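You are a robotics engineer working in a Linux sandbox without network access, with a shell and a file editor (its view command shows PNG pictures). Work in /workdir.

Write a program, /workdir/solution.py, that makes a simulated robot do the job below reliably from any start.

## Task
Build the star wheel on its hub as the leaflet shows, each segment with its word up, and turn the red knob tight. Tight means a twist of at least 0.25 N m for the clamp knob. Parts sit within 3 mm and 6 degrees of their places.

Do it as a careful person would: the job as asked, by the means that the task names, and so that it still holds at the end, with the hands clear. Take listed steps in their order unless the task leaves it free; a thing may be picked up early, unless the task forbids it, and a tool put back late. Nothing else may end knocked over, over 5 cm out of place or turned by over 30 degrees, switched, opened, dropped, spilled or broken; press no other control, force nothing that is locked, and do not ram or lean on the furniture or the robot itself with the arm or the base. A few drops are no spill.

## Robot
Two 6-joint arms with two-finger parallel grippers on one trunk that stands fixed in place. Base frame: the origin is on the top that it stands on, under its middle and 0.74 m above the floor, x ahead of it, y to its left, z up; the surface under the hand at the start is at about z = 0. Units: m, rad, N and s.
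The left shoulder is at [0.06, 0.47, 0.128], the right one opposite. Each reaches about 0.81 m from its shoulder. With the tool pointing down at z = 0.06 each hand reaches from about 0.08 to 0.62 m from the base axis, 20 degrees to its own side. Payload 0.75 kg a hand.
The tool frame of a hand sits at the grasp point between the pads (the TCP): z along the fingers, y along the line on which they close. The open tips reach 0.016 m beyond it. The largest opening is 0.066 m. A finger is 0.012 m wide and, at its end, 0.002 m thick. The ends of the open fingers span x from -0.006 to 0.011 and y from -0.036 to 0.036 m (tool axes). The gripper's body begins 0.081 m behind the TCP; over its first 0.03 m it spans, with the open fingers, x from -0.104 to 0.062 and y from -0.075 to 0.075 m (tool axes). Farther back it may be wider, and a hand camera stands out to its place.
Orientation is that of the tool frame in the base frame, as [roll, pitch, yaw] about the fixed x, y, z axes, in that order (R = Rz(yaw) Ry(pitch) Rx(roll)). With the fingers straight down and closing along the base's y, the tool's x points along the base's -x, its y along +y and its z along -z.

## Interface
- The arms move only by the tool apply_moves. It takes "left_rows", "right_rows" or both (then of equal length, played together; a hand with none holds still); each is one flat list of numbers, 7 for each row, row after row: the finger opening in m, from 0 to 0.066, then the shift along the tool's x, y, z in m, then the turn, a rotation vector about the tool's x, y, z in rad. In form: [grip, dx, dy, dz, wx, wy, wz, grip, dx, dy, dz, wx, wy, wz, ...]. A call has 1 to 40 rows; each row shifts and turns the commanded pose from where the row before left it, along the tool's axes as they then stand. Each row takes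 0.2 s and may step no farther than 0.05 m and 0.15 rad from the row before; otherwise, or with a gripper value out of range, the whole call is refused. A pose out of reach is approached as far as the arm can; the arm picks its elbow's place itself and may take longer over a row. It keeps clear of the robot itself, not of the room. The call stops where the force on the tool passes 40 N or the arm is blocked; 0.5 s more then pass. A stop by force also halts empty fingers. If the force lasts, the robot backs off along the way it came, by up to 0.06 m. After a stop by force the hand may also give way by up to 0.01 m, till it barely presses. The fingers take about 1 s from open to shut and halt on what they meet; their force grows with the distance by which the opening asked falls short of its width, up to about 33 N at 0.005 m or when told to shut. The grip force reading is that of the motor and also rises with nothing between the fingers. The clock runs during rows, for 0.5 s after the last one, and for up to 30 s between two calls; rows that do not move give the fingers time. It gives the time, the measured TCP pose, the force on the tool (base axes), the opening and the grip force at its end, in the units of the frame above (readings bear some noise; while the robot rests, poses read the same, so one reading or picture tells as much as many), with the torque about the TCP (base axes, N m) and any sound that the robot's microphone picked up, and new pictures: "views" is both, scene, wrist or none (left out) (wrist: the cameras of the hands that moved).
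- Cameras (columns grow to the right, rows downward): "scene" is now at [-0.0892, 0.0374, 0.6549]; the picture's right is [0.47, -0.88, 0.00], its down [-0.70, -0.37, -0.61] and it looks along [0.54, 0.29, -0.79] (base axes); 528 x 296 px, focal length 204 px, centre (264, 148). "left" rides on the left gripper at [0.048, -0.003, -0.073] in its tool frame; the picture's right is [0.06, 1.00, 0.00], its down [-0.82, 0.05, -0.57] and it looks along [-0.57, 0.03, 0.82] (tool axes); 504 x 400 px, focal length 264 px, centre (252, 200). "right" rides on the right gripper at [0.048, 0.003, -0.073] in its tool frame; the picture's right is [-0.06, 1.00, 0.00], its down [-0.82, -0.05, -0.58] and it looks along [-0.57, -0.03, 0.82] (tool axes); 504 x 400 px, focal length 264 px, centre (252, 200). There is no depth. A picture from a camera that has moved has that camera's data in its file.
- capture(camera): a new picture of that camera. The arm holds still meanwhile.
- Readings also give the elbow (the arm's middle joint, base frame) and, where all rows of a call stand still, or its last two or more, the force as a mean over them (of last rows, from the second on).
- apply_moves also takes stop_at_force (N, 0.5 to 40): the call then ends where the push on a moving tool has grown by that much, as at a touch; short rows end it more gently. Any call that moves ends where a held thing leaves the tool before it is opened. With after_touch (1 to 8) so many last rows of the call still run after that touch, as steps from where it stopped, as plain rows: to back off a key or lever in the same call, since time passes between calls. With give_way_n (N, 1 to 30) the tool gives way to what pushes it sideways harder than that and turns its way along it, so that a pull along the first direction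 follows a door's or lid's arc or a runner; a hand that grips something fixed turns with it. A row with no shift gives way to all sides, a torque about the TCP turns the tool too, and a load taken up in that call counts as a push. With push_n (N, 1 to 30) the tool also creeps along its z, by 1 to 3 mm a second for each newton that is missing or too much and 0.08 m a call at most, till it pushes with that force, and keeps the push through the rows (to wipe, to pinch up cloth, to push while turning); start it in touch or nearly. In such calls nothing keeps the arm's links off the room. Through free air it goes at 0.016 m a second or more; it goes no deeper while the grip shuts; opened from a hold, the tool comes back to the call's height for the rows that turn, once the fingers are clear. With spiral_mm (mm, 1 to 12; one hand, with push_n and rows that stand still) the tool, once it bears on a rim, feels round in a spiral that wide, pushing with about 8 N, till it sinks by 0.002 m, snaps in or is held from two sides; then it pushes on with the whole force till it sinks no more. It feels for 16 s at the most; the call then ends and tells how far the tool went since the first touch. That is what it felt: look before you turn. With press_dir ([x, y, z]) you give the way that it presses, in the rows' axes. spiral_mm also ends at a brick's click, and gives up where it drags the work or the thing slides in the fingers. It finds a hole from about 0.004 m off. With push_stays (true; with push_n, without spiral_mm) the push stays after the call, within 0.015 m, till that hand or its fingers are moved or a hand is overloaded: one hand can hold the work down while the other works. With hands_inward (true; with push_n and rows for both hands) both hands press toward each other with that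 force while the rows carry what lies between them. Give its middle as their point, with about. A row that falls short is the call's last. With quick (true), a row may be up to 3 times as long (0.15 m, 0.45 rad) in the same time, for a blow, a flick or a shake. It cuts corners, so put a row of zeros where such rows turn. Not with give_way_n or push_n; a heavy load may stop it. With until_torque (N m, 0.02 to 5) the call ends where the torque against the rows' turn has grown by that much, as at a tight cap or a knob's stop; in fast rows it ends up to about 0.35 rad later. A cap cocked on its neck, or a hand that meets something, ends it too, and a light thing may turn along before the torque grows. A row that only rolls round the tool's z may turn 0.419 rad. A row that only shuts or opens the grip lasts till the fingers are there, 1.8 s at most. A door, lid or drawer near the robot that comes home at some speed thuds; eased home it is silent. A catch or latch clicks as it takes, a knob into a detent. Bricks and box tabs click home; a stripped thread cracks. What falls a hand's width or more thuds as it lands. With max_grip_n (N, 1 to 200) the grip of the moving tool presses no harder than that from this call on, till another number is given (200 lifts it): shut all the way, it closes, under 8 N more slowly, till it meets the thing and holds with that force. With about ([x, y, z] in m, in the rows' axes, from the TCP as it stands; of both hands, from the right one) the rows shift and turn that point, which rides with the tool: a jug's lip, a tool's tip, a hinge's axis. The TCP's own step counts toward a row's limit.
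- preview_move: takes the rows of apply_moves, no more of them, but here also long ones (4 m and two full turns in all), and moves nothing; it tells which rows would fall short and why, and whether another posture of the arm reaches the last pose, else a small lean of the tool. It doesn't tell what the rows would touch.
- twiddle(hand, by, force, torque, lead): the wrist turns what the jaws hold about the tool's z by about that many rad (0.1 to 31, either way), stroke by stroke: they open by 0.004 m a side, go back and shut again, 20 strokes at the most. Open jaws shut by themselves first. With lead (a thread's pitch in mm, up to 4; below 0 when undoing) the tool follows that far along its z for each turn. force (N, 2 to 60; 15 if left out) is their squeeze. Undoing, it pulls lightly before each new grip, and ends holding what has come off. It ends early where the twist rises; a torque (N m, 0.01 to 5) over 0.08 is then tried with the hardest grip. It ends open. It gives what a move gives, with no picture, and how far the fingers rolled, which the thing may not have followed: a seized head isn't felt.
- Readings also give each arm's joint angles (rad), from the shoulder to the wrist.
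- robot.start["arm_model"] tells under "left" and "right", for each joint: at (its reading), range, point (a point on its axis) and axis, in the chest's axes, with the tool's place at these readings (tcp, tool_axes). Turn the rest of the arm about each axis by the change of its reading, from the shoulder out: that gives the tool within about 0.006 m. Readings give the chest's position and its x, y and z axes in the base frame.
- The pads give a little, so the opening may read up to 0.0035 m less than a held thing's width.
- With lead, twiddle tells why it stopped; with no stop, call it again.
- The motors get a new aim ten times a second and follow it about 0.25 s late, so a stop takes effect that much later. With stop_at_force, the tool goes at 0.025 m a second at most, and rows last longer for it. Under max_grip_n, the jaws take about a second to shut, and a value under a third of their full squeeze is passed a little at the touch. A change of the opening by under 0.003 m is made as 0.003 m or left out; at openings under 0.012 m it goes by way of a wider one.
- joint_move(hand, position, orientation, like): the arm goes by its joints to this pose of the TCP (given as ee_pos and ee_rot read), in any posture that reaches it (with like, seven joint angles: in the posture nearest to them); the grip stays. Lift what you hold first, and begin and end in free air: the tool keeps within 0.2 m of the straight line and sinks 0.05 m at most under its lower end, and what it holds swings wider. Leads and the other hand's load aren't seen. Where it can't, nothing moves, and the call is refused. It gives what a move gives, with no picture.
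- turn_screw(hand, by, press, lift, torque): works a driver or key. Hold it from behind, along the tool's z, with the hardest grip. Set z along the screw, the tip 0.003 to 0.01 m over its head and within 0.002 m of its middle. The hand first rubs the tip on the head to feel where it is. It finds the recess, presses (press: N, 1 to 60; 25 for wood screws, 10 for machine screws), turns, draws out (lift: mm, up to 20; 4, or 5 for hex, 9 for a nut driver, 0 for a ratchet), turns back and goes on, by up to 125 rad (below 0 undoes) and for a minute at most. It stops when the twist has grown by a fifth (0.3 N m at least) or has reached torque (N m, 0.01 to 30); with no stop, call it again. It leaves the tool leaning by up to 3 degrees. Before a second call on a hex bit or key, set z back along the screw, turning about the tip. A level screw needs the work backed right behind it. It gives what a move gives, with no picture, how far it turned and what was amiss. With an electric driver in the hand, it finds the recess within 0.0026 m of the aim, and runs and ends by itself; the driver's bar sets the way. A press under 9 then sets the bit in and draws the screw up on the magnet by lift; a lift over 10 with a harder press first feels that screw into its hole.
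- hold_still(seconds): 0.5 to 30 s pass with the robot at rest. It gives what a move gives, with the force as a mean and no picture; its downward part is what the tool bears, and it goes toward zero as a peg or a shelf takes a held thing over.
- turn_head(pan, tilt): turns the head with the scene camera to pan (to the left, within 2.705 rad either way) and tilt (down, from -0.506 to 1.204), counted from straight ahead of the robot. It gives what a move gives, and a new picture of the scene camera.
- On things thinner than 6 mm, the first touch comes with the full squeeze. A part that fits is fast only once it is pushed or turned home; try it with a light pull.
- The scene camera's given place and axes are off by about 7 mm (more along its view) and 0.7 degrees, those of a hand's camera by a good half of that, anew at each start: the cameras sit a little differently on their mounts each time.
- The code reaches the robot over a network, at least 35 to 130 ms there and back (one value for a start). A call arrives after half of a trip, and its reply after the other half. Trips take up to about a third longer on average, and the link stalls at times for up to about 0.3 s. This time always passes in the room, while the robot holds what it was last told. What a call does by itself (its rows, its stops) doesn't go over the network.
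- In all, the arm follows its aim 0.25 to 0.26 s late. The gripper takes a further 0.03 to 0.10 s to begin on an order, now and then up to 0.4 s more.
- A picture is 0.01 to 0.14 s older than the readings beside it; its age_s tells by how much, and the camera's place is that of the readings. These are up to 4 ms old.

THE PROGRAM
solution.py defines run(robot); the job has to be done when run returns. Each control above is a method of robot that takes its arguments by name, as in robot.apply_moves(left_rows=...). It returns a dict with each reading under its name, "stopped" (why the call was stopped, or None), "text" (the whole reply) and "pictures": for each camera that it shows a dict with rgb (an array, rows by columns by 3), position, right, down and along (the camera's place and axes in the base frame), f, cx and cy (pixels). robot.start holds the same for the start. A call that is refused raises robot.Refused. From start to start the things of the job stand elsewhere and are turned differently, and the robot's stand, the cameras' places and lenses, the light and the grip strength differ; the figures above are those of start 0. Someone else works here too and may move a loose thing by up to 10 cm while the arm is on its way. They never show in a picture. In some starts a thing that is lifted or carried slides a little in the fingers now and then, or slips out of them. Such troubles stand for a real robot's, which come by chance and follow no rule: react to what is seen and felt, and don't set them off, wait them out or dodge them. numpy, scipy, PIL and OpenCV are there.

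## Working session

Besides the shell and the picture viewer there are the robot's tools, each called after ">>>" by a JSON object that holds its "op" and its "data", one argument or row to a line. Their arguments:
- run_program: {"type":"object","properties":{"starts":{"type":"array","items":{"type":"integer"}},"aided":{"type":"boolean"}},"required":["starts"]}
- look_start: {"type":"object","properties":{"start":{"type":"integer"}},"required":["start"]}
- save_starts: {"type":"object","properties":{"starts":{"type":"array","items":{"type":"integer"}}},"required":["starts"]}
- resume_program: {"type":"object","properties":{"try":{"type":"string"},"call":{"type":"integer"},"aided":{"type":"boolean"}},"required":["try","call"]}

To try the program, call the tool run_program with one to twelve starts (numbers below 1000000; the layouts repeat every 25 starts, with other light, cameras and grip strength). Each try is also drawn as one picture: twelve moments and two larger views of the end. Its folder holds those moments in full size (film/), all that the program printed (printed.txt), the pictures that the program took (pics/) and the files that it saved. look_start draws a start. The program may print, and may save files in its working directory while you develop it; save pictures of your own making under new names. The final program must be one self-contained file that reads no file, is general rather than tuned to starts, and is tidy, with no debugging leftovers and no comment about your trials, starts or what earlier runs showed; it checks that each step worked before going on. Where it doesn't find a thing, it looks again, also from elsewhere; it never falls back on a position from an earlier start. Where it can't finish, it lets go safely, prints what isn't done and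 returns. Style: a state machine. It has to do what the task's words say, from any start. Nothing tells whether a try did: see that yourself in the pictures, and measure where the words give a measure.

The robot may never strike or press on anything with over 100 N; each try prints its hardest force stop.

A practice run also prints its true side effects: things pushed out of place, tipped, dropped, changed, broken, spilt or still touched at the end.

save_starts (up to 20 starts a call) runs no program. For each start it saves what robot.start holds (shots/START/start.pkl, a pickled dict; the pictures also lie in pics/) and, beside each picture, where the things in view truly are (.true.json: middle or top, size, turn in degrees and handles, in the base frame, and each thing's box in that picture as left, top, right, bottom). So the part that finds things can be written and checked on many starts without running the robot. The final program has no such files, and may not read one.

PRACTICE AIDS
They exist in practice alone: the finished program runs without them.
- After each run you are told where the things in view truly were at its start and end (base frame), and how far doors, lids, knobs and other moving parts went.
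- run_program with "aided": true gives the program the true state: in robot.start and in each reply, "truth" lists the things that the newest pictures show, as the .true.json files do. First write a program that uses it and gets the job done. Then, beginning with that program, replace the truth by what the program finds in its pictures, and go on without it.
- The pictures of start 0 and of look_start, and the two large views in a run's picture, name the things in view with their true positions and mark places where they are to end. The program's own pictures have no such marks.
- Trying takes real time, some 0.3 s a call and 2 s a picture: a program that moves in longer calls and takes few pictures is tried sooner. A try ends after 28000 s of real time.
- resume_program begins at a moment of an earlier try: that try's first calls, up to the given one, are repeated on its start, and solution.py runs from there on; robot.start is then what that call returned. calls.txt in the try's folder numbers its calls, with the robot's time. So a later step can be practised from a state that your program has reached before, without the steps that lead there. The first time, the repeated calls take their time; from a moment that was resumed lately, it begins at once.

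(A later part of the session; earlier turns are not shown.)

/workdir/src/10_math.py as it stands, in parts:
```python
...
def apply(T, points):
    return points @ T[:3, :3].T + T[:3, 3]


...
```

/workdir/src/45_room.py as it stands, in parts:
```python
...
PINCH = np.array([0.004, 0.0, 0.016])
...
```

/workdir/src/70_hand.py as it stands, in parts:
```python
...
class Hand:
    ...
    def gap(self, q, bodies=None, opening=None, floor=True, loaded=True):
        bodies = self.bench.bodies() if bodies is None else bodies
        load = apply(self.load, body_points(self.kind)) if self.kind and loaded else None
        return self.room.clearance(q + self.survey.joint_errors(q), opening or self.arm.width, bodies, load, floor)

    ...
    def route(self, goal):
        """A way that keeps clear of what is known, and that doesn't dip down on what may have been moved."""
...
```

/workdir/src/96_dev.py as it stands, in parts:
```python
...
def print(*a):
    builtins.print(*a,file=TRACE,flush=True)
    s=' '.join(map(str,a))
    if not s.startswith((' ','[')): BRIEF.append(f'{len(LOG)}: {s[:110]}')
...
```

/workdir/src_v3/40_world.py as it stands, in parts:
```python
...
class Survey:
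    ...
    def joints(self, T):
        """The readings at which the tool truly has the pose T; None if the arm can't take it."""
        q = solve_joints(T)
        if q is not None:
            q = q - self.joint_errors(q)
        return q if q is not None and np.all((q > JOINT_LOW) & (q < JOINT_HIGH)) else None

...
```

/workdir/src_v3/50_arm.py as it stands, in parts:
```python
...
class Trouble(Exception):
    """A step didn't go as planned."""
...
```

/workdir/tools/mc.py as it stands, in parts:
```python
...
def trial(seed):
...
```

```bash
cd /workdir; cat src/80_job.py
```

```text
# ---------------------------------------------------------------- the job

State = enum.Enum("State", "PREPARE CHOOSE SEARCH INSPECT CALIBRATE REACH GRASP DRAG PARK INSERT VERIFY "
                           "SCREW TIGHTEN FINISH RECOVER GIVE_UP DONE")
REST = np.array([0.0, -0.55, 1.45, 0.0, 1.9, 0.0])
FALLEN_HEIGHT = 0.155
TIGHT, ENOUGH = 0.4, 0.32
NAMES = {"hub": "hub", "green": "green segment", "spacer": "spacer", "white": "white segment", "knob": "knob"}


class Job:
    """The state machine.  Each state has a method of its name, which returns the next state."""
    MOST_STEPS, MOST_TROUBLES, MOST_SEARCHES = 300, 25, 8

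    def __init__(self, robot):
        self.robot, self.survey, self.room = robot, Survey(), Room()
        self.arm, self.bench = Arm(robot, self.survey), Bench(self.survey)
        self.scene, self.hand = Scene(self.arm, self.bench, self.room), Hand(self.arm, self.bench, self.room)
        self.planner = Planner(self.hand)
        self.views = self.searches = self.troubles = 0
        self.calibrated = self.tight = False
        self.empty_spots, self.suspects, self.free_twists = [], [], []
        self.move = self.next_place = self.origin = self.released = self.knob = None

    def run(self):
        state = State.PREPARE
        for step in itertools.count():
            if state is State.DONE:
                return
            if step > self.MOST_STEPS or self.troubles > self.MOST_TROUBLES:
                state = State.GIVE_UP
            try:
                state = getattr(self, state.name.lower())()
            except Exception as trouble:
                print(f"{state.name}: {trouble}")
                self.troubles += 1
                state = State.RECOVER

    def prepare(self):
        """Takes both arms out of the scene camera's way and finds the furniture."""
        if self.robot.start["right_ee_pos"][1] > -0.35:
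            self.robot.joint_move(hand="right", position=[0.3, -0.47, 0.25], orientation=[PI, 0.0, PI])
        self.robot.turn_head(pan=0.5, tilt=0.92)
        self.scene.find_furniture(self.scene.look())
        self.hand.travel(REST)
        self.scene.find_furniture(self.scene.look())
        return State.CHOOSE

    def choose(self):
        bench, planner = self.bench, self.planner
        kind = bench.next_kind()
        if self.room.wall is None:
            return State.PREPARE
        if any(not thing.measured for thing in bench.things):
            return State.PARK if self.hand.kind else State.INSPECT
        if not self.missing():
            self.searches, self.hand.headroom, self.suspects, self.empty_spots = 0, 0.0, [], []
        elif self.searches < self.MOST_SEARCHES:
            return State.SEARCH
        if self.hand.kind:
            fits = self.hand.kind == kind and self.next_place is None and bench.hub and planner.slot_for_load() is not None
            return State.INSERT if fits else State.PARK
        self.hand.headroom = 0.0
        if bench.hub is None:
            return State.GIVE_UP
        if not self.calibrated:
            return State.CALIBRATE
        if self.released:
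            return State.VERIFY
        if kind is None:
            return State.FINISH if self.tight else State.SCREW
        self.move = planner.next_move(kind)
        return State.REACH if self.move.thing else State.GIVE_UP

    # ------------------------------------------------------------ finding things

    def missing(self):
        lacking = {kind: self.bench.count_missing(kind) - (kind == self.hand.kind) for kind in NEEDED}
        if self.released:
            lacking[self.released[0]] -= 1
        return {kind: count for kind, count in lacking.items() if count > 0}

    def search(self):
        """Looks for missing things: by the scene camera, and by turns from above with the hand camera."""
        self.searches += 1
        if self.searches % 4 == 0:
            self.empty_spots.clear()
        self.hand.rise(SAFE_HEIGHT)
        self.hand.travel(REST)
        if self.note_spots(self.scene.look()):
            return State.CHOOSE
        if self.hand.kind:
            return State.PARK
        for turn, bearing in itertools.product((0, 2.4, -2.4), (-0.2, -0.7, -1.2)):
            tool = hand_pose((*(SHOULDER[:2] + polar(0.3, bearing)), 0.22), bearing + turn, 0.15)
            if self.hand.fits(tool, 0.022):
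                self.hand.go(tool)
                if self.note_spots(self.arm.look()):
                    break
        return State.CHOOSE

    def note_spots(self, view):
        known = len(self.bench.things)
        kinds = ["hub"] if self.bench.seated and "hub" in self.missing() else list(self.missing())
        for kind, xy in self.scene.spots(view, kinds, self.suspects):
            if kind in self.missing() and not any(kind == k and length(xy - spot) < 0.025 for k, spot in self.empty_spots):
                self.bench.add_spot(kind, xy)
        return len(self.bench.things) > known

    def study(self, thing, slanting=False):
        """Measures a thing and those round it, each time from another side, which also calibrates the arm."""
        self.views += 1
        yaw = heading(self.bench.centre(thing) - SHOULDER) + (-1, 0, 1)[self.views % 3] * (1.9 if slanting else 1.3)
        like = hand_pose((0, 0, 0), yaw, 0.25 * (self.views % 2) * (not slanting))
        found, view = self.hand.look_at(thing, like, Hand.AIMS[4:5] if slanting else Hand.AIMS if thing.measured else Hand.AIMS[1::3])
        for other in self.bench.things:
            if other is not thing:
                self.bench.observe(view, other, self.hand.carried(self.arm.tool))
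        return found, view

    def inspect(self):
        """Measures a thing that is known only roughly, upright or not, or forgets it if it isn't there."""
        bench = self.bench
        thing = min((thing for thing in bench.things if not thing.measured),
                    key=lambda thing: (thing.kind != "green", -bench.centre(thing)[1]))
        xy, views = bench.centre(thing)[:2], []
        try:
            while not thing.measured and len(views) < 5:
                views.append(self.study(thing, slanting=len(views) >= 2)[1])
            if not thing.measured and len(bench.members(thing)) == 1:
                for view in views:
                    view.camera = self.survey.tool(view.joints) @ self.survey.mount()
                T = Finder(thing.kind, views[1:], bench.bodies(thing)).locate(xy)
                if T is not None:
                    bench.set_place(thing, T)
        finally:
            if not thing.measured or bench.is_double(thing):
                bench.things.remove(thing)
                self.empty_spots.append((thing.kind, xy))
        if thing in bench.things and bench.hub and bench.slot_of(thing) is not None:
            self.released = (thing.kind, bench.slot_of(thing))
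            bench.things.remove(thing)
        return State.CHOOSE

    def calibrate(self):
        """Looks at the hub from more sides, till the hand camera's seat is known well."""
        for count in range(8):
            if count >= 3 and np.diag(self.survey.covariance)[12:15].max() < 0.0008 ** 2:
                break
            if self.study(self.bench.hub)[0] is False:
                return self.lose(self.bench.hub)
        self.hand.travel(REST)
        self.scene.align(self.scene.look())
        self.calibrated = True
        return State.CHOOSE

    def lose(self, *things):
        for thing in things:
            print(f"The {NAMES[thing.kind]} is no longer where it was.")
            self.suspects.append((thing.kind, self.bench.centre(thing)[:2]))
            self.hand.headroom = max(self.hand.headroom, heights_of(thing.kind, self.bench.place(thing)).max() + 0.03)
            self.bench.things.remove(thing)
        self.hand.rise(SAFE_HEIGHT)
        return State.CHOOSE

    def suspect_fall(self, kind, xy):
        """A part may lie anywhere round a point now, also on top of the hub."""
        self.suspects += [(kind, xy)] + [(kind, self.bench.centre(hub)[:2]) for hub in self.bench.of_kind("hub")]
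        self.hand.headroom = FALLEN_HEIGHT

    # ------------------------------------------------------------ carrying things

    def reach(self):
        """Brings the fingers just above a thing, and measures it anew on the way."""
        (_, thing, grip, _), arm, bench, hand = self.move, self.arm, self.bench, self.hand
        thing.tried.append(grip)
        arm.grip, planned = OPEN, bench.place(thing)
        if hand.look_at(thing, grip.on(planned))[0] is False:
            return self.lose(thing)
        vanished = self.scene.vanished()
        if vanished:
            return self.lose(*vanished)
        T = bench.place(thing)
        if abs(T[2, 2] - planned[2, 2]) > 0.1 or not self.planner.can_take(T, grip, bench.in_the_way(thing), 0.002):
            return State.CHOOSE
        above = min(heights_of(thing.kind, T).max() - apply(grip.on(T), finger_points(grip.opening))[:, 2].min(), 0.04)
        arm.grip = grip.opening
        hand.go(grip.on(T, above + 0.028))
        hand.shift(grip.on(T, above + 0.006), 0.008)
        if bench.observe(arm.look(), thing, least=0.1) is False:
            return self.lose(thing)
        if length(to_step(inverse(grip.on(T)) @ grip.on(bench.place(thing))) / (1, 1, 1, 50, 50, 50)) > 0.005:
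            hand.rise(SAFE_HEIGHT)
            return State.CHOOSE
        arm.settle(grip.on(bench.place(thing), above + 0.004), within=0.001)
        return State.GRASP if grip.width else State.DRAG

    def grasp(self):
        (_, thing, grip, place), arm, hand = self.move, self.arm, self.hand
        tool = grip.on(self.bench.place(thing))
        if hand.shift(tool, 0.004, stop_at_force=15):
            raise Trouble("the fingers met something on their way down")
        arm.settle(tool, within=0.0012, tries=3)
        hand.take(thing.kind, grip)
        self.next_place, self.origin = place, self.bench.place(thing) if thing.askew is None else place
        self.bench.things.remove(thing)
        if hand.lift(next((dz for dz in (0.045, 0.07, 0.095) if hand.fits(moved(arm.tool, dz=dz), 0.007)), 0.045)):
            raise Trouble("lifting was stopped")
        hand.check_load(arm.look())
        return State.CHOOSE

    def drag(self):
        """Slides a thing to where the hand can take it."""
        (_, thing, grip, place), arm, hand = self.move, self.arm, self.hand
        hand.shift(grip.on(self.bench.place(thing)), 0.002, stop_at_force=10)
        thing.askew, thing.measured, thing.fetched = None, False, True
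        self.bench.renew(thing, upright_under(thing.kind, place))
        stop = hand.shift(arm.tool, bearing=8) or hand.shift(grip.on(place), 0.008, bearing=8)
        print("    drag", arm.force)
        arm.relax()
        if stop or hand.lift(0.045):
            raise Trouble("dragging was stopped")
        return State.CHOOSE

    def park(self):
        """Puts down what the hand holds, where it can be taken better.  If it can't be set down upright, it is
        set down leaning that way, and looked at again."""
        hand, kind = self.hand, self.hand.kind
        near = self.origin if self.next_place is None else self.next_place
        place, tool = self.planner.place_for_load(near, self.scene.strange_places(hand.carried(self.arm.tool)))
        upright, xy = disorder(kind, place) < 0.02, middle(kind, place)[:2]
        hand.go(moved(tool, dz=0.04))
        hand.check_load(self.arm.look())
        tool = over(kind, hand.load, tool, xy)
        hand.shift(moved(tool, dz=0.006), 0.008, stop_at_force=12)
        hand.shift(tool, 0.003, stop_at_force=8)
        hand.release(hand.grip.opening if upright else OPEN)
        self.next_place = None
        thing = self.bench.add(kind, place) if upright else self.bench.add_spot(kind, xy)
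        thing.measured, thing.fetched = upright, True
        hand.lift(0.05)
        return State.CHOOSE

    # ------------------------------------------------------------ putting parts on the hub

    def insert(self):
        bench, hand, kind = self.bench, self.hand, self.hand.kind
        fitting = Fitting(hand, self.planner.slot_for_load())
        found, view = hand.look_at(bench.hub, fitting.tool(0.1))
        hand.check_load(view)
        if found is False:
            return self.lose(bench.hub)
        fitting.slot = self.planner.slot_for_load()
        if fitting.slot is None:
            return State.PARK
        hand.go(fitting.tool(ENTRY[kind] + HOVER))
        for offset in Fitting.OFFSETS:
            hand.shift(fitting.tool(ENTRY[kind] + 0.006), 0.008)
            view = self.arm.look()
            hand.check_load(view)
            if bench.observe(view, bench.hub, hand.carried(self.arm.tool), least=0.1) is False:
                return self.lose(bench.hub)
            if not fitting.is_near():
                hand.rise(SAFE_HEIGHT)
                return State.CHOOSE
            self.released = (kind, fitting.slot)
            if fitting.enter(offset):
                fitting.slide_down()
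                hand.release(min(OPEN, self.arm.width + SLACK[kind]))
                hand.rise(SAFE_HEIGHT)
                return State.VERIFY
        self.next_place = self.origin
        raise Trouble(f"the {NAMES[kind]} doesn't go onto the hub")

    def verify(self):
        """Checks that the part that was let go sits in its place, and presses it down if it hangs on the pins."""
        bench, (kind, slot) = self.bench, self.released
        self.arm.grip = OPEN
        bench.renew(bench.hub)
        for turn in (0, 0.8, -0.8):
            bench.seated.append(self.released)
            try:
                found, view = self.hand.look_at(bench.hub, pose(rot_z(turn)) @ self.arm.tool, also=[(kind, slot_pose(slot, RELEASE[kind]))])
            finally:
                bench.seated.pop()
            if not (found or bench.observe(view, bench.hub)):
                continue
            seen = bench.height_on_hub(view, kind, KNOB_TURNS if kind == "knob" else [slot])
            print("    seen", seen)
            if seen and (kind == "knob" or seen[0] < SEAT[kind] + 0.002):
                bench.seated.append(self.released)
                self.released = None
                return State.CHOOSE
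            if seen:
                self.troubles += 1
                Fitting(self.hand, slot).press_home(kind, seen[0])
                return State.CHOOSE
        if found is False and self.scene.vanished():
            return self.lose(*self.scene.vanished())
        print(f"The {NAMES[kind]} isn't on the hub.")
        self.suspect_fall(kind, bench.centre(bench.hub)[:2])
        self.troubles += 1
        self.released = None
        return State.CHOOSE

    # ------------------------------------------------------------ the knob

    def measure_knob(self):
        """The knob's height and slot on the thread; None if the hub or the knob isn't seen."""
        for turn in (0, 0.8, -0.8):
            yaw = heading(self.bench.centre(self.bench.hub) - SHOULDER) + turn
            self.bench.renew(self.bench.hub)
            found, view = self.hand.look_at(self.bench.hub, hand_pose((0, 0, 0), yaw), also=[("knob", slot_pose(0, KNOB_START))])
            seen = found and self.bench.height_on_hub(view, "knob", KNOB_TURNS)
            print("    knob", found, seen)
            if seen:
                return seen
        if not found:
            self.lose(self.bench.hub)
        else:
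            self.bench.seated.pop()
            self.suspect_fall("knob", self.bench.centre(self.bench.hub)[:2])
        return None

    def screw(self):
        """Turns the knob down its thread, stroke by stroke, till the twist rises."""
        seen = self.measure_knob()
        if seen is None:
            return State.CHOOSE
        self.knob = KnobTurner(self.hand, *seen)
        self.knob.approach()
        for _ in range(int((seen[0] - SEAT["knob"]) / THREAD_PITCH * 1.5) + 3):
            self.knob.grasp()
            stopped = self.knob.stroke()
            twist = None if stopped else self.arm.twist()
            print("    stroke", self.knob.height, stopped, twist, self.arm.force)
            if stopped or twist > self.friction() + 0.2:
                return State.TIGHTEN
            self.free_twists.append(twist)
        raise Trouble("the knob doesn't get tight")

    def friction(self):
        """What the wrist's own friction adds to the twist."""
        return float(np.clip(np.median(self.free_twists), 0, 0.2)) if self.free_twists else 0.08

    def tighten(self):
        """Bears down, so that the hub stays put on the mat, and turns on in small steps."""
        self.knob.grasp()
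        twists = []
        for _ in range(30):
            self.arm.roll(0.04)
            twists.append(self.arm.twist() - self.friction())
            if twists[-1] > TIGHT or (len(twists) > 5 and min(twists[-5:]) > ENOUGH):
                self.tight = True
                break
        print("    twists", np.round(twists, 2))
        self.knob.let_go()
        self.hand.rise(SAFE_HEIGHT + 0.01)
        self.troubles += not self.tight
        return State.CHOOSE

    def finish(self):
        """Checks that the knob is down on the wheel, and takes the hand away."""
        seen = self.measure_knob()
        if seen is None:
            return State.CHOOSE
        if seen[0] > SEAT["knob"] + 0.002:
            self.tight = False
            raise Trouble("the knob isn't down on the wheel")
        self.hand.travel(REST)
        print("The star wheel is built and its knob is tight.")
        return State.DONE

    # ------------------------------------------------------------ when things go wrong

    def recover(self):
        """Finds out whether the hand still holds its part, and takes it up into the open."""
        arm, hand = self.arm, self.hand
        if "out of reach" in arm.reply["text"]:
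            self.room.guard = min(self.room.guard + 0.005, 0.02)
        arm.read(self.robot.hold_still(seconds=1.0))
        arm.relax()
        if hand.holds():
            self.released = None
        elif arm.grip == 0:
            if hand.kind:
                self.suspect_fall(hand.kind, middle(hand.kind, arm.tool @ hand.load)[:2])
            self.next_place = None
            hand.release(min(OPEN, max(arm.width + 0.01, 0.03)))
        hand.rise(max(SAFE_HEIGHT, hand.headroom))
        if hand.kind is None:
            arm.set_grip(OPEN)
        return State.CHOOSE

    def give_up(self):
        """Puts down what is held, takes the hand away and tells what isn't done."""
        steps = [self.park] * self.hand.holds() + [self.hand.put_down_here, lambda: self.hand.rise(SAFE_HEIGHT),
                                                   lambda: self.hand.travel(REST)]
        for step in steps if self.room.wall is not None else ():
            try:
                step()
            except Exception as trouble:
                print(f"GIVE_UP: {trouble}")
        for kind in SEAT:
            if self.bench.count_seated(kind) < NEEDED[kind]:
                print(f"Not done: {NEEDED[kind] - self.bench.count_seated(kind)} x {NAMES[kind]} not on the hub.")
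        if not self.tight:
            print("Not done: the knob isn't tight.")
        return State.DONE


def run(robot):
    Job(robot).run()
```

```bash
cd /workdir; cat src/45_room.py src/68_grips.py; cat tools/mc.py
```

```text
# ---------------------------------------------------------------- keeping clear

OPEN, SAFE_HEIGHT = 0.066, 0.125
OTHER_SIDE, OTHER_SIDE_HEIGHT = -0.08, 0.04
PINCH = np.array([0.004, 0.0, 0.016])
HAND_BALLS = np.array(
    [(x, y, -0.095, 0.014) for x in (-0.01, 0.01) for y in np.linspace(-0.061, 0.061, 7)]
    + [(x, y, z, 0.018) for x, z in ((-0.088, -0.118), (-0.066, -0.13)) for y in (-0.017, 0.017)]
    + [(0.052, 0, -0.079, 0.011), (0.03, 0, -0.09, 0.012), (-0.035, 0, -0.125, 0.02), (0, 0, -0.125, 0.032),
       (0, 0, -0.165, 0.036), (0, 0, -0.205, 0.04)])
FINGER_POINTS, FINE_FINGER_POINTS = (
    np.array([(x, y, PINCH[2] - h) for h in heights for x in (-0.0005 - 0.34 * h, 0.004, 0.0086 + 0.27 * h)
              for y in (0.09 * h, 0.002 + 0.33 * h)])
    for heights in ((0, 0.005, 0.01, 0.018, 0.028, 0.04, 0.055, 0.07), np.arange(0, 0.07, 0.0025)))
ROBOT_FEET = [Rods(0.112, 0, 0.02, 0, 0, [SHOULDER[:2]]), Rods(0.08, 0, 0.08, 0, 0, [SHOULDER[:2]]),
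              Rods(0.06, 0, 0.17, 0, 0, [SHOULDER[:2]]), Rods(0.05, 0, 0.02, 0, 0), Rods(0.03, 0, 1.0, 0, 0)]

# The robot's controller keeps these points of the hand so far from the arm's own base.
GUARD_POINTS = np.array([(0, 0.03, -0.055), (0, -0.03, -0.055)])
GUARDS = [(Rods(0, 0, 0.03, 0, 0, [SHOULDER[:2]]), 0.158), (Rods(0, 0, 0.178, 0, 0, [SHOULDER[:2]]), 0.068)]


def finger_points(opening, points=FINGER_POINTS):
    side = points + (0, opening / 2, 0)
    return np.vstack([side, side * (1, -1, 1)])


@functools.lru_cache(None)
def body_points(kind):
    """Points round the outside of a thing."""
    found = []
    for solid in SOLIDS[kind]:
        ring = solid.outline[::4] if isinstance(solid, Prism) else solid.centres[0] + polar(solid.radius, line(0, 2 * PI, 12))
        found += [at_height(ring, solid.z0), at_height(ring, solid.z1)]
    return np.vstack(found)


def heights_of(kind, T):
    return apply(T, body_points(kind))[:, 2]


class Room:
    """The wall, the leaflet, the robot's own feet and the bodies on the table."""

    def __init__(self):
        self.wall = self.leaflet = None
        self.doubt, self.guard = 0.02, 0.0

    def furniture_distance(self, points):
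        distance = -apply(inverse(self.wall), points)[..., 1]
        if self.leaflet is not None:
            x, y, z = np.moveaxis(apply(inverse(self.leaflet), points), -1, 0)
            ahead = (z * LEAFLET_RUN - x * LEAFLET_HEIGHT) / np.hypot(LEAFLET_RUN, LEAFLET_HEIGHT)
            outside = np.stack([ahead, np.abs(y) - LEAFLET_WIDTH / 2, z - LEAFLET_HEIGHT], -1)
            distance = np.minimum(distance, length(np.maximum(outside, 0)) + np.minimum(outside.max(-1), 0))
        return distance - self.doubt

    def distance(self, points, bodies=()):
        found = [self.furniture_distance(points)] + [solid.distance(points) for solid in ROBOT_FEET]
        for kind, T in bodies:
            if length(points - middle(kind, T)).min() < EXTENT[kind] + 0.07:
                local = apply(inverse(T), points)
                found += [solid.distance(local) for solid in SOLIDS[kind]]
        return np.min(found, 0)

    def clearance(self, q, opening, bodies=(), load=None, floor=True):
        """The least gap between the arm at its true joint angles q and the room.  load: points that ride along.
        The elbow strays much less than the hand, so its gap counts fourfold."""
        T, places, axes = chain(q)
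        tips = finger_points(opening) if load is None else np.vstack([finger_points(opening), load])
        points = apply(T, np.vstack([HAND_BALLS[:, :3], tips]))
        radii = np.pad(HAND_BALLS[:, 3], (0, len(tips)))
        gaps = self.distance(points, bodies) - radii
        heights = (points[:, 2] - radii - OTHER_SIDE_HEIGHT * (points[:, 1] < OTHER_SIDE))[:None if floor else len(HAND_BALLS)]
        corner, sideways = arm_corner(q), 0.04 * axes[1]
        elbow = self.furniture_distance(np.array([p + side * sideways for p in (corner, places[2]) for side in (1, -1)])) - 0.022
        forearm = self.furniture_distance(line(places[2], places[3], 5)) - 0.04
        upper_arm = length(points[:len(HAND_BALLS), None] - line(SHOULDER, corner, 8)) - HAND_BALLS[:, 3:] - 0.035
        guarded = min(foot.distance(apply(T, GUARD_POINTS)).min() - radius for foot, radius in GUARDS)
        return min(gaps.min(), heights.min(), 4 * elbow.min(), forearm.min(), upper_arm.min(), guarded - self.guard)


def hand_pose(point, yaw, pitch=0.0, roll=0.0):
    """The tool's pose with its fingertips at a point: pointing down, then leant about its y and x."""
    R = rot_z(yaw) @ DOWN @ rot_y(pitch) @ rot_x(roll)
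    return pose(R, np.array(point) - R @ PINCH)



# ---------------------------------------------------------------- ways to grip

TOOTH_RADIUS = 0.0608
TOOTH = {"green": (0.033, 0.05), "white": (0.05, OPEN)}
WING = {"green": 0.016, "white": 0.024}


class Grip:
    """A way to take a thing: the tool's pose and its way out in the thing's frame, and the jaws' opening
    on the thing and before."""

    def __init__(self, tool, width, opening, cost, away=UP):
        self.tool, self.width, self.opening, self.cost, self.away = tool, width, opening, cost, away

    def on(self, T, back=0.0):
        """The tool's pose on a thing that has the pose T, or so far back from there."""
        return T @ pose(p=back * self.away) @ self.tool


def body_distance(kind, points):
    return min(solid.distance(points).min() for solid in SOLIDS[kind])


def wing_middle(kind, side, z):
    return rot_z(side * PI / 3) @ (TOOTH_RADIUS, -side * (0.001 + WING[kind] / 2), z)


def grips(kind, for_fitting):
    """The grips on an upright thing, the best first.  Those for fitting leave room for the rest of the wheel."""
    if kind == "spacer":
        pinches = [((0.0325, 0, 0.018), a, 0.027, 0.042, 0) for a in (PI / 2, -PI / 2)]
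    elif kind == "knob":
        pinches = [(np.r_[polar(-PINCH[0], a), 0.023], a, 0.038, 0.056, 0) for a in (np.arange(6) + 0.5) * PI / 3]
    elif kind == "hub":
        pinches = [((0, 0, z), a, width, 0.028, cost) for a in np.arange(12) * PI / 6
                   for z, width, cost in ((0.058, 0.016, 0), (0.08, 0.01, 0.8))]
    else:
        pinches = [((TOOTH_RADIUS, 0, z), a, *TOOTH[kind], cost + 0.3 * (a == 0))
                   for a in (PI, 0) for z, cost in ((0.004, 0), (0.007, 0.5))[:1 if for_fitting else 2]]
        pinches += [(wing_middle(kind, side, z), side * PI / 3 + a, WING[kind], WING[kind] + 0.016, cost)
                    for side in (1, -1) for a in (0, PI) for z, cost in ((0.004, 0.3), (0.007, 0.7)) if not for_fitting]
    pitches = (0, 10, -10, 20, -20) + (() if for_fitting else (30, -30, 40, -40, 50, -50))
    found = []
    for (point, yaw, width, opening, cost), pitch, roll in itertools.product(pinches, np.radians(pitches), (0, 0.1, -0.1, 0.2, -0.2)):
        tool = hand_pose(point, yaw, pitch, roll)
        tool = moved(tool, dz=max(0.0035 - apply(tool, finger_points(opening))[:, 2].min(), 0))
        top = THREAD_TOP if kind == "hub" else SOLIDS[kind][-1].z1
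        bite = top - max(apply(tool, PINCH + (0, side * width / 2, 0))[2] for side in (1, -1))
        tool = moved(tool, *(tool[:2, 2] * min(bite, 0.007) * (kind in SEGMENTS)))
        if body_distance(kind, apply(tool, finger_points(opening))) > 0.0025 and bite > 0.0035:
            found.append(Grip(tool, width, opening, cost + abs(pitch) + 4 * abs(roll)))
    return sorted(found, key=lambda grip: grip.cost)


def drags(kind, T=IDENTITY):
    """Ways to set both fingertips on top of a thing in any pose, to slide it over the mat.  They have no width."""
    opening, found = 0.02 if kind in SEGMENTS else 0.012, []
    for offset in np.vstack([(0, 0), polar(0.015, line(0, 2 * PI, 6))]):
        column = middle(kind, T) + (*offset, 0) + np.arange(0.08, -0.02, -0.0005)[:, None] * UP
        inside = np.min([solid.distance(apply(inverse(T), column)) for solid in SOLIDS[kind]], 0) < 0.0003
        for yaw, pitch in itertools.product(line(0, 2 * PI, 16), np.radians((0, 20, -20, 35, -35, 50, -50))):
            tool = inverse(T) @ hand_pose(column[inside.argmax()] + 0.0045 * abs(np.sin(pitch)) * UP, yaw, pitch)
            if inside.any() and body_distance(kind, apply(tool, finger_points(opening))) > -0.002:
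                found.append(Grip(tool, None, opening, 0.4 + 0.3 * abs(pitch) + 20 * length(offset), T[2, :3]))
    return found


def opposite_faces(kind):
    """Where the fingers can close on a thing: the point between them, their line, width, opening and cost."""
    x, y, z = np.eye(3)
    around = [rot_z(a) @ x for a in np.arange(18) * PI / 18]
    if kind == "spacer":
        return [((0.0325, 0, 0.014), x, 0.027, 0.044, 0), ((0.0342, 0, 0.014), y, 0.0608, OPEN, 0.1), ((0.033, 0, 0.014), z, 0.028, 0.046, 0)]
    if kind == "knob":
        return [((0, 0, height), line, width, OPEN, cost) for line in around for height, width, cost in ((0.0285, 0.04, 0), (0.0024, 0.0578, 0.2))]
    if kind == "hub":
        return [((0, 0, 0.06), line, 0.016, 0.03, 0) for line in around]
    half = SOLIDS[kind][0].z1 / 2
    return [((TOOTH_RADIUS, 0, half), y, *TOOTH[kind], 0)] \
        + [(wing_middle(kind, side, half), rot_z(side * PI / 3) @ y, WING[kind], WING[kind] + 0.016, 0.3) for side in (1, -1)] \
        + [((*xy, half), z, 2 * half, 0.03, 0.2) for xy in ((0.058, 0), (0.024, 0), (0.034, 0.04), (0.034, -0.04))]


def disorder(kind, T):
    """How far a thing is from upright.  A part counts as farther if its long side isn't level."""
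    tilt = np.arccos(np.clip(abs(T[2, 2]) if kind == "spacer" else T[2, 2], -1, 1))
    return tilt + 0.6 * abs(T[2, 1]) * (kind not in ("knob", "hub"))


def above_table(tool, opening):
    return (apply(tool, HAND_BALLS[:, :3])[:, 2] - HAND_BALLS[:, 3]).min() > 0.008 and apply(tool, finger_points(opening))[:, 2].min() > 0.0015


def over(kind, load, tool, xy):
    """Shifts the tool so that the part it holds touches the table, with its middle over a point."""
    return moved(tool, *(xy - middle(kind, tool @ load)[:2]), -heights_of(kind, tool @ load).min())


def leans(kind, load, opening):
    """The leans of the tool in which it can set a part down, and how far each leaves that from upright."""
    tools = [(pitch, over(kind, load, hand_pose((0, 0, 0), 0, pitch), np.zeros(2))) for pitch in np.radians(np.arange(-70, 71, 5))]
    return sorted((disorder(kind, tool @ load), pitch) for pitch, tool in tools if above_table(tool, opening))


def askew_grips(kind, T):
    """The grips on a thing in any pose.  Those cost least in which it can be set down most nearly upright."""
    up, found = T[2, :3], []
    for (contact, y, width, opening, cost), sign in itertools.product(opposite_faces(kind), (1, -1)):
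        y, slope = sign * y, abs(y @ up)
        if slope > (0.15 if kind == "knob" else 0.62):
            continue
        away = (up - (y @ up) * y) / np.sqrt(1 - slope ** 2)
        for pitch in np.radians(np.arange(-60, 61, 10)):
            R = np.column_stack([np.cross(away, y), y, -away]) @ rot_y(pitch)
            for depth in (0.008, 0.004, 0.0):
                tool = pose(R, contact - R @ (PINCH - (0, 0, depth)))
                way_in = apply(tool, finger_points(opening, FINE_FINGER_POINTS)) + np.arange(0, 0.05, 0.004)[:, None, None] * away
                squeeze = body_distance(kind, apply(tool, finger_points(width, FINE_FINGER_POINTS)))
                if above_table(T @ tool, opening) and -0.003 < squeeze < 0.002 and body_distance(kind, way_in) > 0.002:
                    left = min(leans(kind, inverse(tool), opening), default=(PI, 0))[0]
                    found.append(Grip(tool, width - 2 * squeeze, opening, cost + left + 0.3 * abs(pitch) + slope + 30 * (0.008 - depth), away))
                    break
    return sorted(found, key=lambda grip: grip.cost)
"planner Monte Carlo with moved and dropped things"
from t19 import *
import common
from scipy.spatial import ConvexHull
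def stable(kind):
    pts=np.vstack(convex_pieces(kind));h=ConvexHull(pts);com=np.array({'green':(.045,0,.007),'white':(.047,0,.006),'spacer':(.032,0,.014),'knob':(0,0,.016)}[kind]);out=[]
    for eq in np.unique(h.equations.round(4),axis=0):
        n=eq[:3]/length(eq[:3]);on=pts[np.abs(pts@n+eq[3])<3e-4];R=Rotation.align_vectors([-UP],[n])[0].as_matrix()
        poly=cv2.convexHull((on@R.T)[:,:2].astype(np.float32)*1000)
        if cv2.pointPolygonTest(poly,tuple(map(float,(R@com)[:2]*1000)),True)>0.5 and not any(length(n-m)<.1 for m,_ in out): out.append((n,R))
    return [R for _,R in out]
ST={k:stable(k) for k in SEAT}
def free(H,B,kind,T,skip=None,gap=0.001):
    pts=apply(T,np.vstack([body_points(kind),[MIDDLE[kind]]]))+(0,0,1e-3);d=H.room.doubt;H.room.doubt=0
    ok=H.room.distance(pts,B.bodies(skip)).min()>gap;H.room.doubt=d
    return ok and all(body_distance(kind,apply(inverse(T)@U,body_points(k)))>0 for k,U in B.bodies(skip))
def goto(H,T):
    q=H.survey.joints(T)
    if q is None or H.route(q) is None: raise Trouble('route')
    H.arm.q=q
def step(S,a,B,H,P,routes):
    kind=B.next_kind();c,t,g,T=P.next_move(kind)
    if t is None: raise Trouble('STUCK '+str([(x.kind,B.centre(x).round(2).tolist(),B.place(x)[2,:3].round(1).tolist(),round(np.degrees(heading(B.place(x)[:,1]))-90)) for x in B.things if x.kind in(kind,'hub')]))
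    t.tried.append(g);P0=B.place(t)
    if routes:
        a.q=REST;a.width=OPEN;goto(H,H.viewpoint(t,g.on(P0),H.AIMS,[]))
        above=min(heights_of(t.kind,P0).max()-apply(g.on(P0),finger_points(g.opening))[:,2].min(),0.04)
        try: goto(H,g.on(P0,above+0.028))
        except Trouble: return 'r'
    if g.width is None:
        B.set_place(t,T);t.fetched=True;return 'D' if c<3 else 'X'
    H.kind=t.kind;H.grip=g;H.load=inverse(g.tool);B.things.remove(t);a.width=g.width
    if t.kind=='spacer' and H.load[2,2]>0: H.load=flipped('spacer',H.load)
    try:
        if T is None:
            a.q=S.joints(g.on(P0,0.045));slot=P.slot_for_load();B.seated.append((kind,slot));return '.'
        place,tool=P.place_for_load(T,np.zeros((0,2)));d=disorder(t.kind,place)
        n=B.add(t.kind,upright_under(t.kind,place));n.measured=n.fetched=True
        if d>1.2: B.set_place(n,flipped(t.kind,B.place(n)) if t.kind!='knob' else P0)
        return 'F' if t.askew is None else f'R{d:.1f}'
    finally: H.kind=None
def trial(seed):
    rng=np.random.default_rng(seed);X=S,a,B,H,P=setup(seed%25);o=''
    for _ in range(rng.integers(10)): 
        while step(*X,False)!='.': pass
    kind=B.next_kind();mode=rng.choice(['move','drop','drop'])
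    t=P.next_move(kind).thing
    if mode=='move' and rng.random()<.2: t=B.hub
    for _ in range(500):
        c=B.centre(t)[:2]
        if mode=='move': T=moved(B.place(t),*polar(rng.uniform(.03,.1),rng.uniform(0,7)))
        else:
            xy=c+(B.centre(B.hub)[:2]-c)*rng.uniform(0,1)+rng.normal(size=2)*0.035
            R=rot_z(rng.uniform(0,7))@(ST[t.kind][rng.integers(len(ST[t.kind]))] if rng.random()<.5 else rot_x(PI*rng.integers(2)))
            T=pose(R);T=moved(T,*(xy-middle(t.kind,T)[:2]),-heights_of(t.kind,T).min())
        if free(H,B,t.kind,T,t,0.001 if mode=='drop' else 0.01) and middle(t.kind,T)[1]>-0.1: break
    B.set_place(t,T);o=f'{seed} {mode} {t.kind} n={len(B.seated)} {middle(t.kind,T).round(2)} {T[2,:3].round(1)} '
    try:
        for n in range(24):
            if not B.next_kind(): return o+('' if P.can_screw(B.place(B.hub),0.003) else ' FAIL NOSCREW')
            o+=step(*X,t in B.things or n<2)
        return o+' FAIL LOOP'
    except Trouble as e: return o+f' FAIL {e}'
if __name__=='__main__':
    for s in ([int(x) for x in sys.argv[1].split(',')] if len(sys.argv)==2 else range(int(sys.argv[1]),int(sys.argv[2]))): print(trial(s),flush=True)
```

```bash
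cd /workdir; grep -h "rr" /tmp/d1.txt /tmp/d2.txt | cut -c1-150; grep -hc . /tmp/d1.txt /tmp/d2.txt; grep -h FAIL /tmp/d1.txt /tmp/d2.txt | grep -v rr | cut -c1-130
```

```text
3 move white n=8 [ 0.43 -0.1   0.01] [0. 0. 1.] rrrF..
10 drop white n=7 [0.29 0.08 0.03] [ 0.9 -0.5  0. ] rrR0.1.F..
22 drop white n=7 [ 0.3  -0.05  0.01] [0. 0. 1.] rrrrrrrrrrrrrrF.F..
79 drop green n=1 [0.46 0.29 0.03] [0.9 0.5 0. ] rrR0.1.......F..
99
100
0 drop white n=8 [0.38 0.14 0.01] [-0.  0. -1.] R1.5R1.4R1.2R1.2R1.2R1.2R1.2R1.2R1.2R1.2R1.2R1.2R1.2R1.2R1.2R1.2R1.2R1.2R1.2R1.2R1
4 drop white n=7 [0.34 0.23 0.01] [-0.  0. -1.] R1.2R1.2R1.2R1.2R1.2R1.2R1.2R1.2R1.2R1.2R1.2R1.2R1.2R1.2R1.2R1.2R1.2R1.2R1.2R1.2R1
13 drop white n=8 [0.49 0.13 0.01] [ 0.  0. -1.] R1.2R1.2R1.2R1.2R1.2R1.2R1.2R1.2R1.2R1.2R1.2R1.2R1.2R1.2R1.2R1.2R1.2R1.2R1.2R1.2R
14 drop green n=1 [0.48 0.29 0.03] [-1.   0.1  0. ] R1.6R1.6R1.2R1.2R1.2R1.2R1.2R1.2R1.2R1.2R1.2R1.2R1.2R1.2R1.2R1.2R1.2R1.2R1.2R1
17 drop white n=7 [ 0.34 -0.01  0.03] [-1.  -0.1 -0. ] R1.6R1.6R1.2R1.2R1.2R1.2R1.2R1.2R1.2R1.2R1.2R1.2R1.2R1.2R1.2R1.2R1.2R1.2R1.
18 drop white n=8 [ 0.49 -0.02  0.01] [ 0.  0. -1.] R1.2R1.2R1.2R1.2R1.2R1.2R1.2R1.2R1.2R1.2R1.2R1.2R1.2R1.2R1.2R1.2R1.2R1.2R1.2R1
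26 drop white n=8 [0.53 0.11 0.01] [ 0.  0. -1.] R2.1R1.2R1.2R1.2R1.2R1.2R1.2R1.2R1.2R1.2R1.2R1.2R1.2R1.2R1.2R1.2R1.2R1.2R1.2R1.2R
33 drop white n=8 [0.43 0.12 0.03] [-1.  -0.1 -0. ] R1.6R1.7R1.2R1.2R1.2R1.2R1.2R1.2R1.2R1.2R1.2R1.2R1.2R1.2R1.2R1.2R1.2R1.2R1.2R1
37 drop green n=1 [0.51 0.5  0.01] [ 0.  0. -1.] R1.9R1.2R1.2R1.2R1.2R1.2R1.2R1.2R1.2R1.2R1.2R1.2R1.2R1.2R1.2R1.2R1.2R1.2R1.2R1.2R
41 drop white n=6 [0.25 0.06 0.01] [ 0.  0. -1.] R1.4R1.2R1.2R1.2R1.2R1.2R1.2R1.2R1.2R1.2R1.2R1.2R1.2R1.2R1.2R1.2R1.2R1.2R1.2R1.2R
42 drop green n=0 [0.41 0.33 0.01] [ 0.  0. -1.] R1.2R1.2R1.2R1.2R1.2R1.2R1.2R1.2R1.2R1.2R1.2R1.2R1.2R1.2R1.2R1.2R1.2R1.2R1.2R1.2R
47 drop green n=0 [0.37 0.17 0.03] [-1.   0.1  0. ] R1.6R1.6R1.2R1.2R1.2R1.2R1.2R1.2R1.2R1.2R1.2R1.2R1.2R1.2R1.2R1.2R1.2R1.2R1.2R1
50 drop white n=7 [0.37 0.14 0.01] [ 0.  0. -1.] R1.9R1.2R1.2R1.2R1.2R1.2R1.2R1.2R1.2R1.2R1.2R1.2R1.2R1.2R1.2R1.2R1.2R1.2R1.2R1.2R
67 drop white n=7 [0.35 0.02 0.03] [-1.  -0.1 -0. ] R1.6R1.6R1.2R1.2R1.2R1.2R1.2R1.2R1.2R1.2R1.2R1.2R1.2R1.2R1.2R1.2R1.2R1.2R1.2R1
69 drop green n=0 [0.37 0.31 0.01] [ 0.  0. -1.] R1.5R1.2R1.2R1.2R1.2R1.2R1.2R1.2R1.2R1.2R1.2R1.2R1.2R1.2R1.2R1.2R1.2R1.2R1.2R1.2R
73 drop white n=8 [0.41 0.07 0.01] [ 0.  0. -1.] R1.6R1.2R1.2R1.2R1.2R1.2R1.2R1.2R1.2R1.2R1.2R1.2R1.2R1.2R1.2R1.2R1.2R1.2R1.2R1.2R
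84 drop white n=6 [0.27 0.19 0.01] [ 0.  0. -1.] R1.5R1.2R1.2R1.2R1.2R1.2R1.2R1.2R1.2R1.2R1.2R1.2R1.2R1.2R1.2R1.2R1.2R1.2R1.2R1.2R
89 drop white n=8 [0.45 0.11 0.01] [ 0.  0. -1.] R1.2R1.2R1.2R1.2R1.2R1.2R1.2R1.2R1.2R1.2R1.2R1.2R1.2R1.2R1.2R1.2R1.2R1.2R1.2R1.2R
104 drop white n=7 [0.29 0.18 0.01] [ 0.  0. -1.] R1.2R1.2R1.2R1.2R1.2R1.2R1.2R1.2R1.2R1.2R1.2R1.2R1.2R1.2R1.2R1.2R1.2R1.2R1.2R1.2
105 drop green n=2 [0.33 0.37 0.01] [ 0.  0. -1.] R2.3R1.2R1.2R1.2R1.2R1.2R1.2R1.2R1.2R1.2R1.2R1.2R1.2R1.2R1.2R1.2R1.2R1.2R1.2R1.2
114 drop green n=1 [0.35 0.41 0.01] [ 0.  0. -1.] R1.2R1.2R1.2R1.2R1.2R1.2R1.2R1.2R1.2R1.2R1.2R1.2R1.2R1.2R1.2R1.2R1.2R1.2R1.2R1.2
115 drop white n=6 [0.27 0.17 0.01] [-0.  0. -1.] R1.2R1.2R1.2R1.2R1.2R1.2R1.2R1.2R1.2R1.2R1.2R1.2R1.2R1.2R1.2R1.2R1.2R1.2R1.2R1.2
117 drop green n=1 [0.43 0.4  0.03] [-1.  -0.1  0. ] R1.6R1.7R1.2R1.2R1.2R1.2R1.2R1.2R1.2R1.2R1.2R1.2R1.2R1.2R1.2R1.2R1.2R1.2R1.2R
130 drop white n=7 [0.33 0.01 0.03] [-1.   0.1 -0. ] R1.6R1.6R1.2R1.2R1.2R1.2R1.2R1.2R1.2R1.2R1.2R1.2R1.2R1.2R1.2R1.2R1.2R1.2R1.2R
140 drop white n=6 [0.25 0.23 0.01] [ 0.  0. -1.] R1.2R1.2R1.2R1.2R1.2R1.2R1.2R1.2R1.2R1.2R1.2R1.2R1.2R1.2R1.2R1.2R1.2R1.2R1.2R1.2
146 drop white n=8 [ 0.45 -0.    0.03] [-1.   0.1 -0. ] rR1.6R1.7R1.4R1.2R1.2R1.2R1.2R1.2R1.2R1.2R1.2R1.2R1.2R1.2R1.2R1.2R1.2R1.2R
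148 drop green n=0 [0.33 0.37 0.01] [ 0.  0. -1.] R1.4R1.2R1.2R1.2R1.2R1.2R1.2R1.2R1.2R1.2R1.2R1.2R1.2R1.2R1.2R1.2R1.2R1.2R1.2R1.2
151 drop white n=7 [0.42 0.04 0.03] [-1.  -0.1 -0. ] R1.6R1.6R1.2R1.2R1.2R1.2R1.2R1.2R1.2R1.2R1.2R1.2R1.2R1.2R1.2R1.2R1.2R1.2R1.2R
159 drop white n=8 [0.41 0.04 0.01] [ 0.  0. -1.] R1.4R1.2R1.2R1.2R1.2R1.2R1.2R1.2R1.2R1.2R1.2R1.2R1.2R1.2R1.2R1.2R1.2R1.2R1.2R1.2
170 drop white n=7 [0.34 0.28 0.01] [ 0.  0. -1.] R1.2R1.2R1.2R1.2R1.2R1.2R1.2R1.2R1.2R1.2R1.2R1.2R1.2R1.2R1.2R1.2R1.2R1.2R1.2R1.2
177 drop white n=6 [0.15 0.05 0.03] [-1.   0.1 -0. ] R1.6R1.9R1.2R1.2R1.2R1.2R1.2R1.2R1.2R1.2R1.2R1.2R1.2R1.2R1.2R1.2R1.2R1.2R1.2R
186 drop green n=0 [0.41 0.3  0.01] [ 0.  0. -1.] R1.7R1.2R1.2R1.2R1.2R1.2R1.2R1.2R1.2R1.2R1.2R1.2R1.2R1.2R1.2R1.2R1.2R1.2R1.2R1.2
```

```bash
cd /workdir; sed -i 's/if d>1.2: B.set_place/if d>1.45: B.set_place/' tools/mc.py
cat > tools/t40.py <<'EOF'
import mc
from mc import *
def goto(H,T):
    q=H.survey.joints(T)
    if q is None or H.route(q) is None:
        print('  route fail', None if q is None else ('gap',round(H.gap(q),4),'nofloor',round(H.gap(q,floor=False),4),'nobodies',round(H.gap(q,bodies=[]),4),'tip',apply(T,PINCH).round(3),'width',H.arm.width,'q',q.round(2)))
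        raise Trouble('route')
    H.arm.q=q
mc.goto=goto
for s in sys.argv[1].split(','): print(mc.trial(int(s)),flush=True)
EOF
cd tools; timeout 500 python3 t40.py 3,22,10,79,146 2>&1 | cut -c1-220 | awk 'NR<=30'
```

```text
Traceback (most recent call last):
  File "/workdir/tools/t40.py", line 10, in <module>
    for s in sys.argv[1].split(','): print(mc.trial(int(s)),flush=True)
                                           ~~~~~~~~^^^^^^^^
  File "/workdir/tools/mc.py", line 43, in trial
    rng=np.random.default_rng(seed);X=S,a,B,H,P=setup(seed%25);o=''
                                                ~~~~~^^^^^^^^^
  File "/workdir/tools/t19.py", line 9, in setup
    s=pickle.load(open(f'shots/{i}/start.pkl','rb'));t=[x for x in json.load(open(f'shots/{i}/pics/000_scene.true.json'))['things'] if kind_of(x['name'])]
                  ~~~~^^^^^^^^^^^^^^^^^^^^^^^^^^^^^
FileNotFoundError: [Errno 2] No such file or directory: 'shots/3/start.pkl'
```

```bash
cd /workdir; cat src/50_arm.py
```

```text
# ---------------------------------------------------------------- moving the arm

class Trouble(Exception):
    """A step didn't go as planned."""


def read_pose(reply, side="left"):
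    return pose(Rotation.from_euler("xyz", reply[side + "_ee_rot"]).as_matrix(), reply[side + "_ee_pos"])


def rows_between(poses, grip):
    return [float(x) for a, b in zip(poses, poses[1:]) for x in (grip, *to_step(inverse(a) @ b))]


class Arm:
    """The left arm.  Its joints trail their command by a dead band, so the command leads them by as much."""
    DEAD_BAND = np.array([0.0055, 0.0115, 0.007, 0.0025, 0.0025, 0.006])
    STIFFNESS = np.array([92.0, 200.0, 225.0, 50.0, 83.0, 22.0])

    def __init__(self, robot, survey):
        self.robot, self.survey, self.grip = robot, survey, OPEN
        self.bias = np.array([0, -0.008, -0.003, 0, 0, 0])
        self.read(robot.start)
        self.command = self.q.copy()

    def read(self, reply):
        self.reply, self.width, self.force = reply, reply["left_width"], np.array(reply["left_force"])
        q, T = np.delete(reply["left_joint angles"], 2), read_pose(reply)
        F, weight = forward(q), np.repeat([6.0, 1.0], 3)
        miss = np.r_[T[:3, 3] - F[:3, 3], rot_vector(T[:3, :3] @ F[:3, :3].T)] * weight
        J = jacobian(q, F[:3, 3]) * weight[:, None]
        self.q = q + np.linalg.solve(J.T @ J + np.eye(6), J.T @ miss)

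    @property
    def tool(self):
        return self.survey.tool(self.q)

    def play(self, commands, pace=1.0, **options):
        """Plays joint commands as rows.  Returns why the arm stopped short, or None."""
        steps = [self.command]
        for q in commands:
            turn = q - steps[-1]
            sizes = np.array([jacobian(p, forward(p)[:3, 3]) @ turn for p in np.linspace(steps[-1], q, 5)])
            n = int(max(length(sizes[:, :3]).max() / 0.044, length(sizes[:, 3:]).max() / 0.135, np.abs(turn).max() / 0.14) / pace) + 1
            steps += list(np.linspace(steps[-1], q, n + 1)[1:])
        for first in range(0, len(steps) - 1, 40):
            chunk = steps[first:first + 41]
            self.read(self.robot.apply_moves(left_rows=rows_between([forward(q) for q in chunk], self.grip), **options))
            self.command = chunk[-1]
            stop = self.reply["stopped"] or ("out of reach" if "out of reach" in self.reply["text"] else None)
            if stop:
                self.command = self.q.copy()
                return stop
        return None

    def follow(self, path, pace=1.0, bearing=0.0, **options):
        """Takes the joints along a path, the fingertips bearing down with so many newtons."""
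        commands, last, lead = [], self.q, np.clip(self.command - self.q - self.bias, -self.DEAD_BAND, self.DEAD_BAND)
        for q in path:
            lead = np.clip(lead + 5 * (q - last), -self.DEAD_BAND, self.DEAD_BAND)
            commands.append(q + self.bias + lead + bearing * self.per_newton(q, PINCH))
            last = q
        stop = self.play(commands, pace, **options)
        if not stop and not bearing:
            self.bias = np.clip(self.bias + 0.6 * (last - self.q), -0.035, 0.035)
        return stop

    def nudge(self, change, **options):
        """Moves the joints a little, first taking up the dead band of those that turn round."""
        way = np.sign(change) * np.clip(np.abs(change) / 0.001, 0, 1)
        slack = np.maximum(0.7 * self.DEAD_BAND - np.sign(change) * (self.command - self.q - self.bias), 0)
        return self.play([self.command + change + way * slack], **options)

    def miss(self, target, point):
        """The shift of a point of the tool, and the turn, that are lacking to a true pose."""
        T = self.tool
        return np.r_[apply(target, point) - apply(T, point), rot_vector(target[:3, :3] @ T[:3, :3].T)]

    def correction(self, miss, point):
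        """Joint changes that make up for a miss, sparing the joints with much friction."""
        weight = 1 / np.array([0.0002, 0.0002, 0.0006, 0.006, 0.006, 0.003])
        J = jacobian(self.q, apply(forward(self.q), point)) * weight[:, None]
        against = np.linalg.solve(J, miss * weight) * (self.command - self.q - self.bias) < 0
        cost = np.where(against, self.DEAD_BAND / 0.004, 0.3) / 0.004
        return np.linalg.solve(J.T @ J + np.diag(cost ** 2), J.T @ (miss * weight))

    def settle(self, target, point=PINCH, within=0.0006, tries=8):
        for _ in range(tries):
            miss = self.miss(target, point)
            if length(miss / (1, 1, 2, 25, 25, 15)) < within:
                return True
            if self.nudge(self.correction(miss, point)):
                raise Trouble("the hand met something")
        return False

    def per_newton(self, q, point):
        """How far the command has to lead the joints for each newton with which a point presses down."""
        return -jacobian(q, apply(forward(q), point))[2] / self.STIFFNESS

    def press(self, force, point):
        """Bears straight down on what the fingers touch."""
        per_newton = self.per_newton(self.q, point)
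        command, lacking = self.q + self.bias, 0.8 * force
        for _ in range(4):
            command = command + per_newton * lacking
            if self.play([(self.command + command) / 2, command]):
                raise Trouble("pressing down was stopped")
            lacking = np.clip(force - self.force[2], -8, 8)
            if abs(lacking) < 3.5:
                break

    def relax(self):
        self.play([self.q + self.bias])

    def roll(self, angle, **options):
        """Turns the hand about its own axis, clockwise as seen from behind."""
        return self.play([self.command - np.eye(6)[5] * angle], **options)

    def twist(self):
        """The torque that resists a clockwise roll, as a mean of a few readings."""
        torques = []
        for _ in range(3):
            torques.append(-read_pose(self.reply)[:3, 2] @ self.reply["left_ft_torque"])
            self.play([self.command])
        return np.mean(torques)

    def set_grip(self, opening, **options):
        self.grip = opening
        self.play([self.command], **options)

    def look(self):
        view = View(self.robot.capture(camera="left")["pictures"]["left"])
        view.joints, view.camera = self.q, self.tool @ self.survey.mount()
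        self.mask_fingers(view)
        return view

    def mask_fingers(self, view):
        corners = np.array([(0.0086, 0, 0.016), (-0.0005, 0, 0.016), (-0.0243, 0.0062, -0.0535),
                            (0.0212, 0.0195, -0.0372)]) + (0, self.width / 2, 0)
        for side in (1, -1):
            front, back, heel, ridge = view.project(apply(inverse(self.survey.mount()), corners * (1, side, 1)))
            outline = [front, back, heel + 0.2 * (heel - back), heel + (side * 600, 80), ridge + (side * 600, -10), ridge]
            outline = [np.round(outline).astype(np.int32)]
            cv2.fillPoly(view.free, outline, 0)
            cv2.polylines(view.free, outline, True, 0, 7)
```

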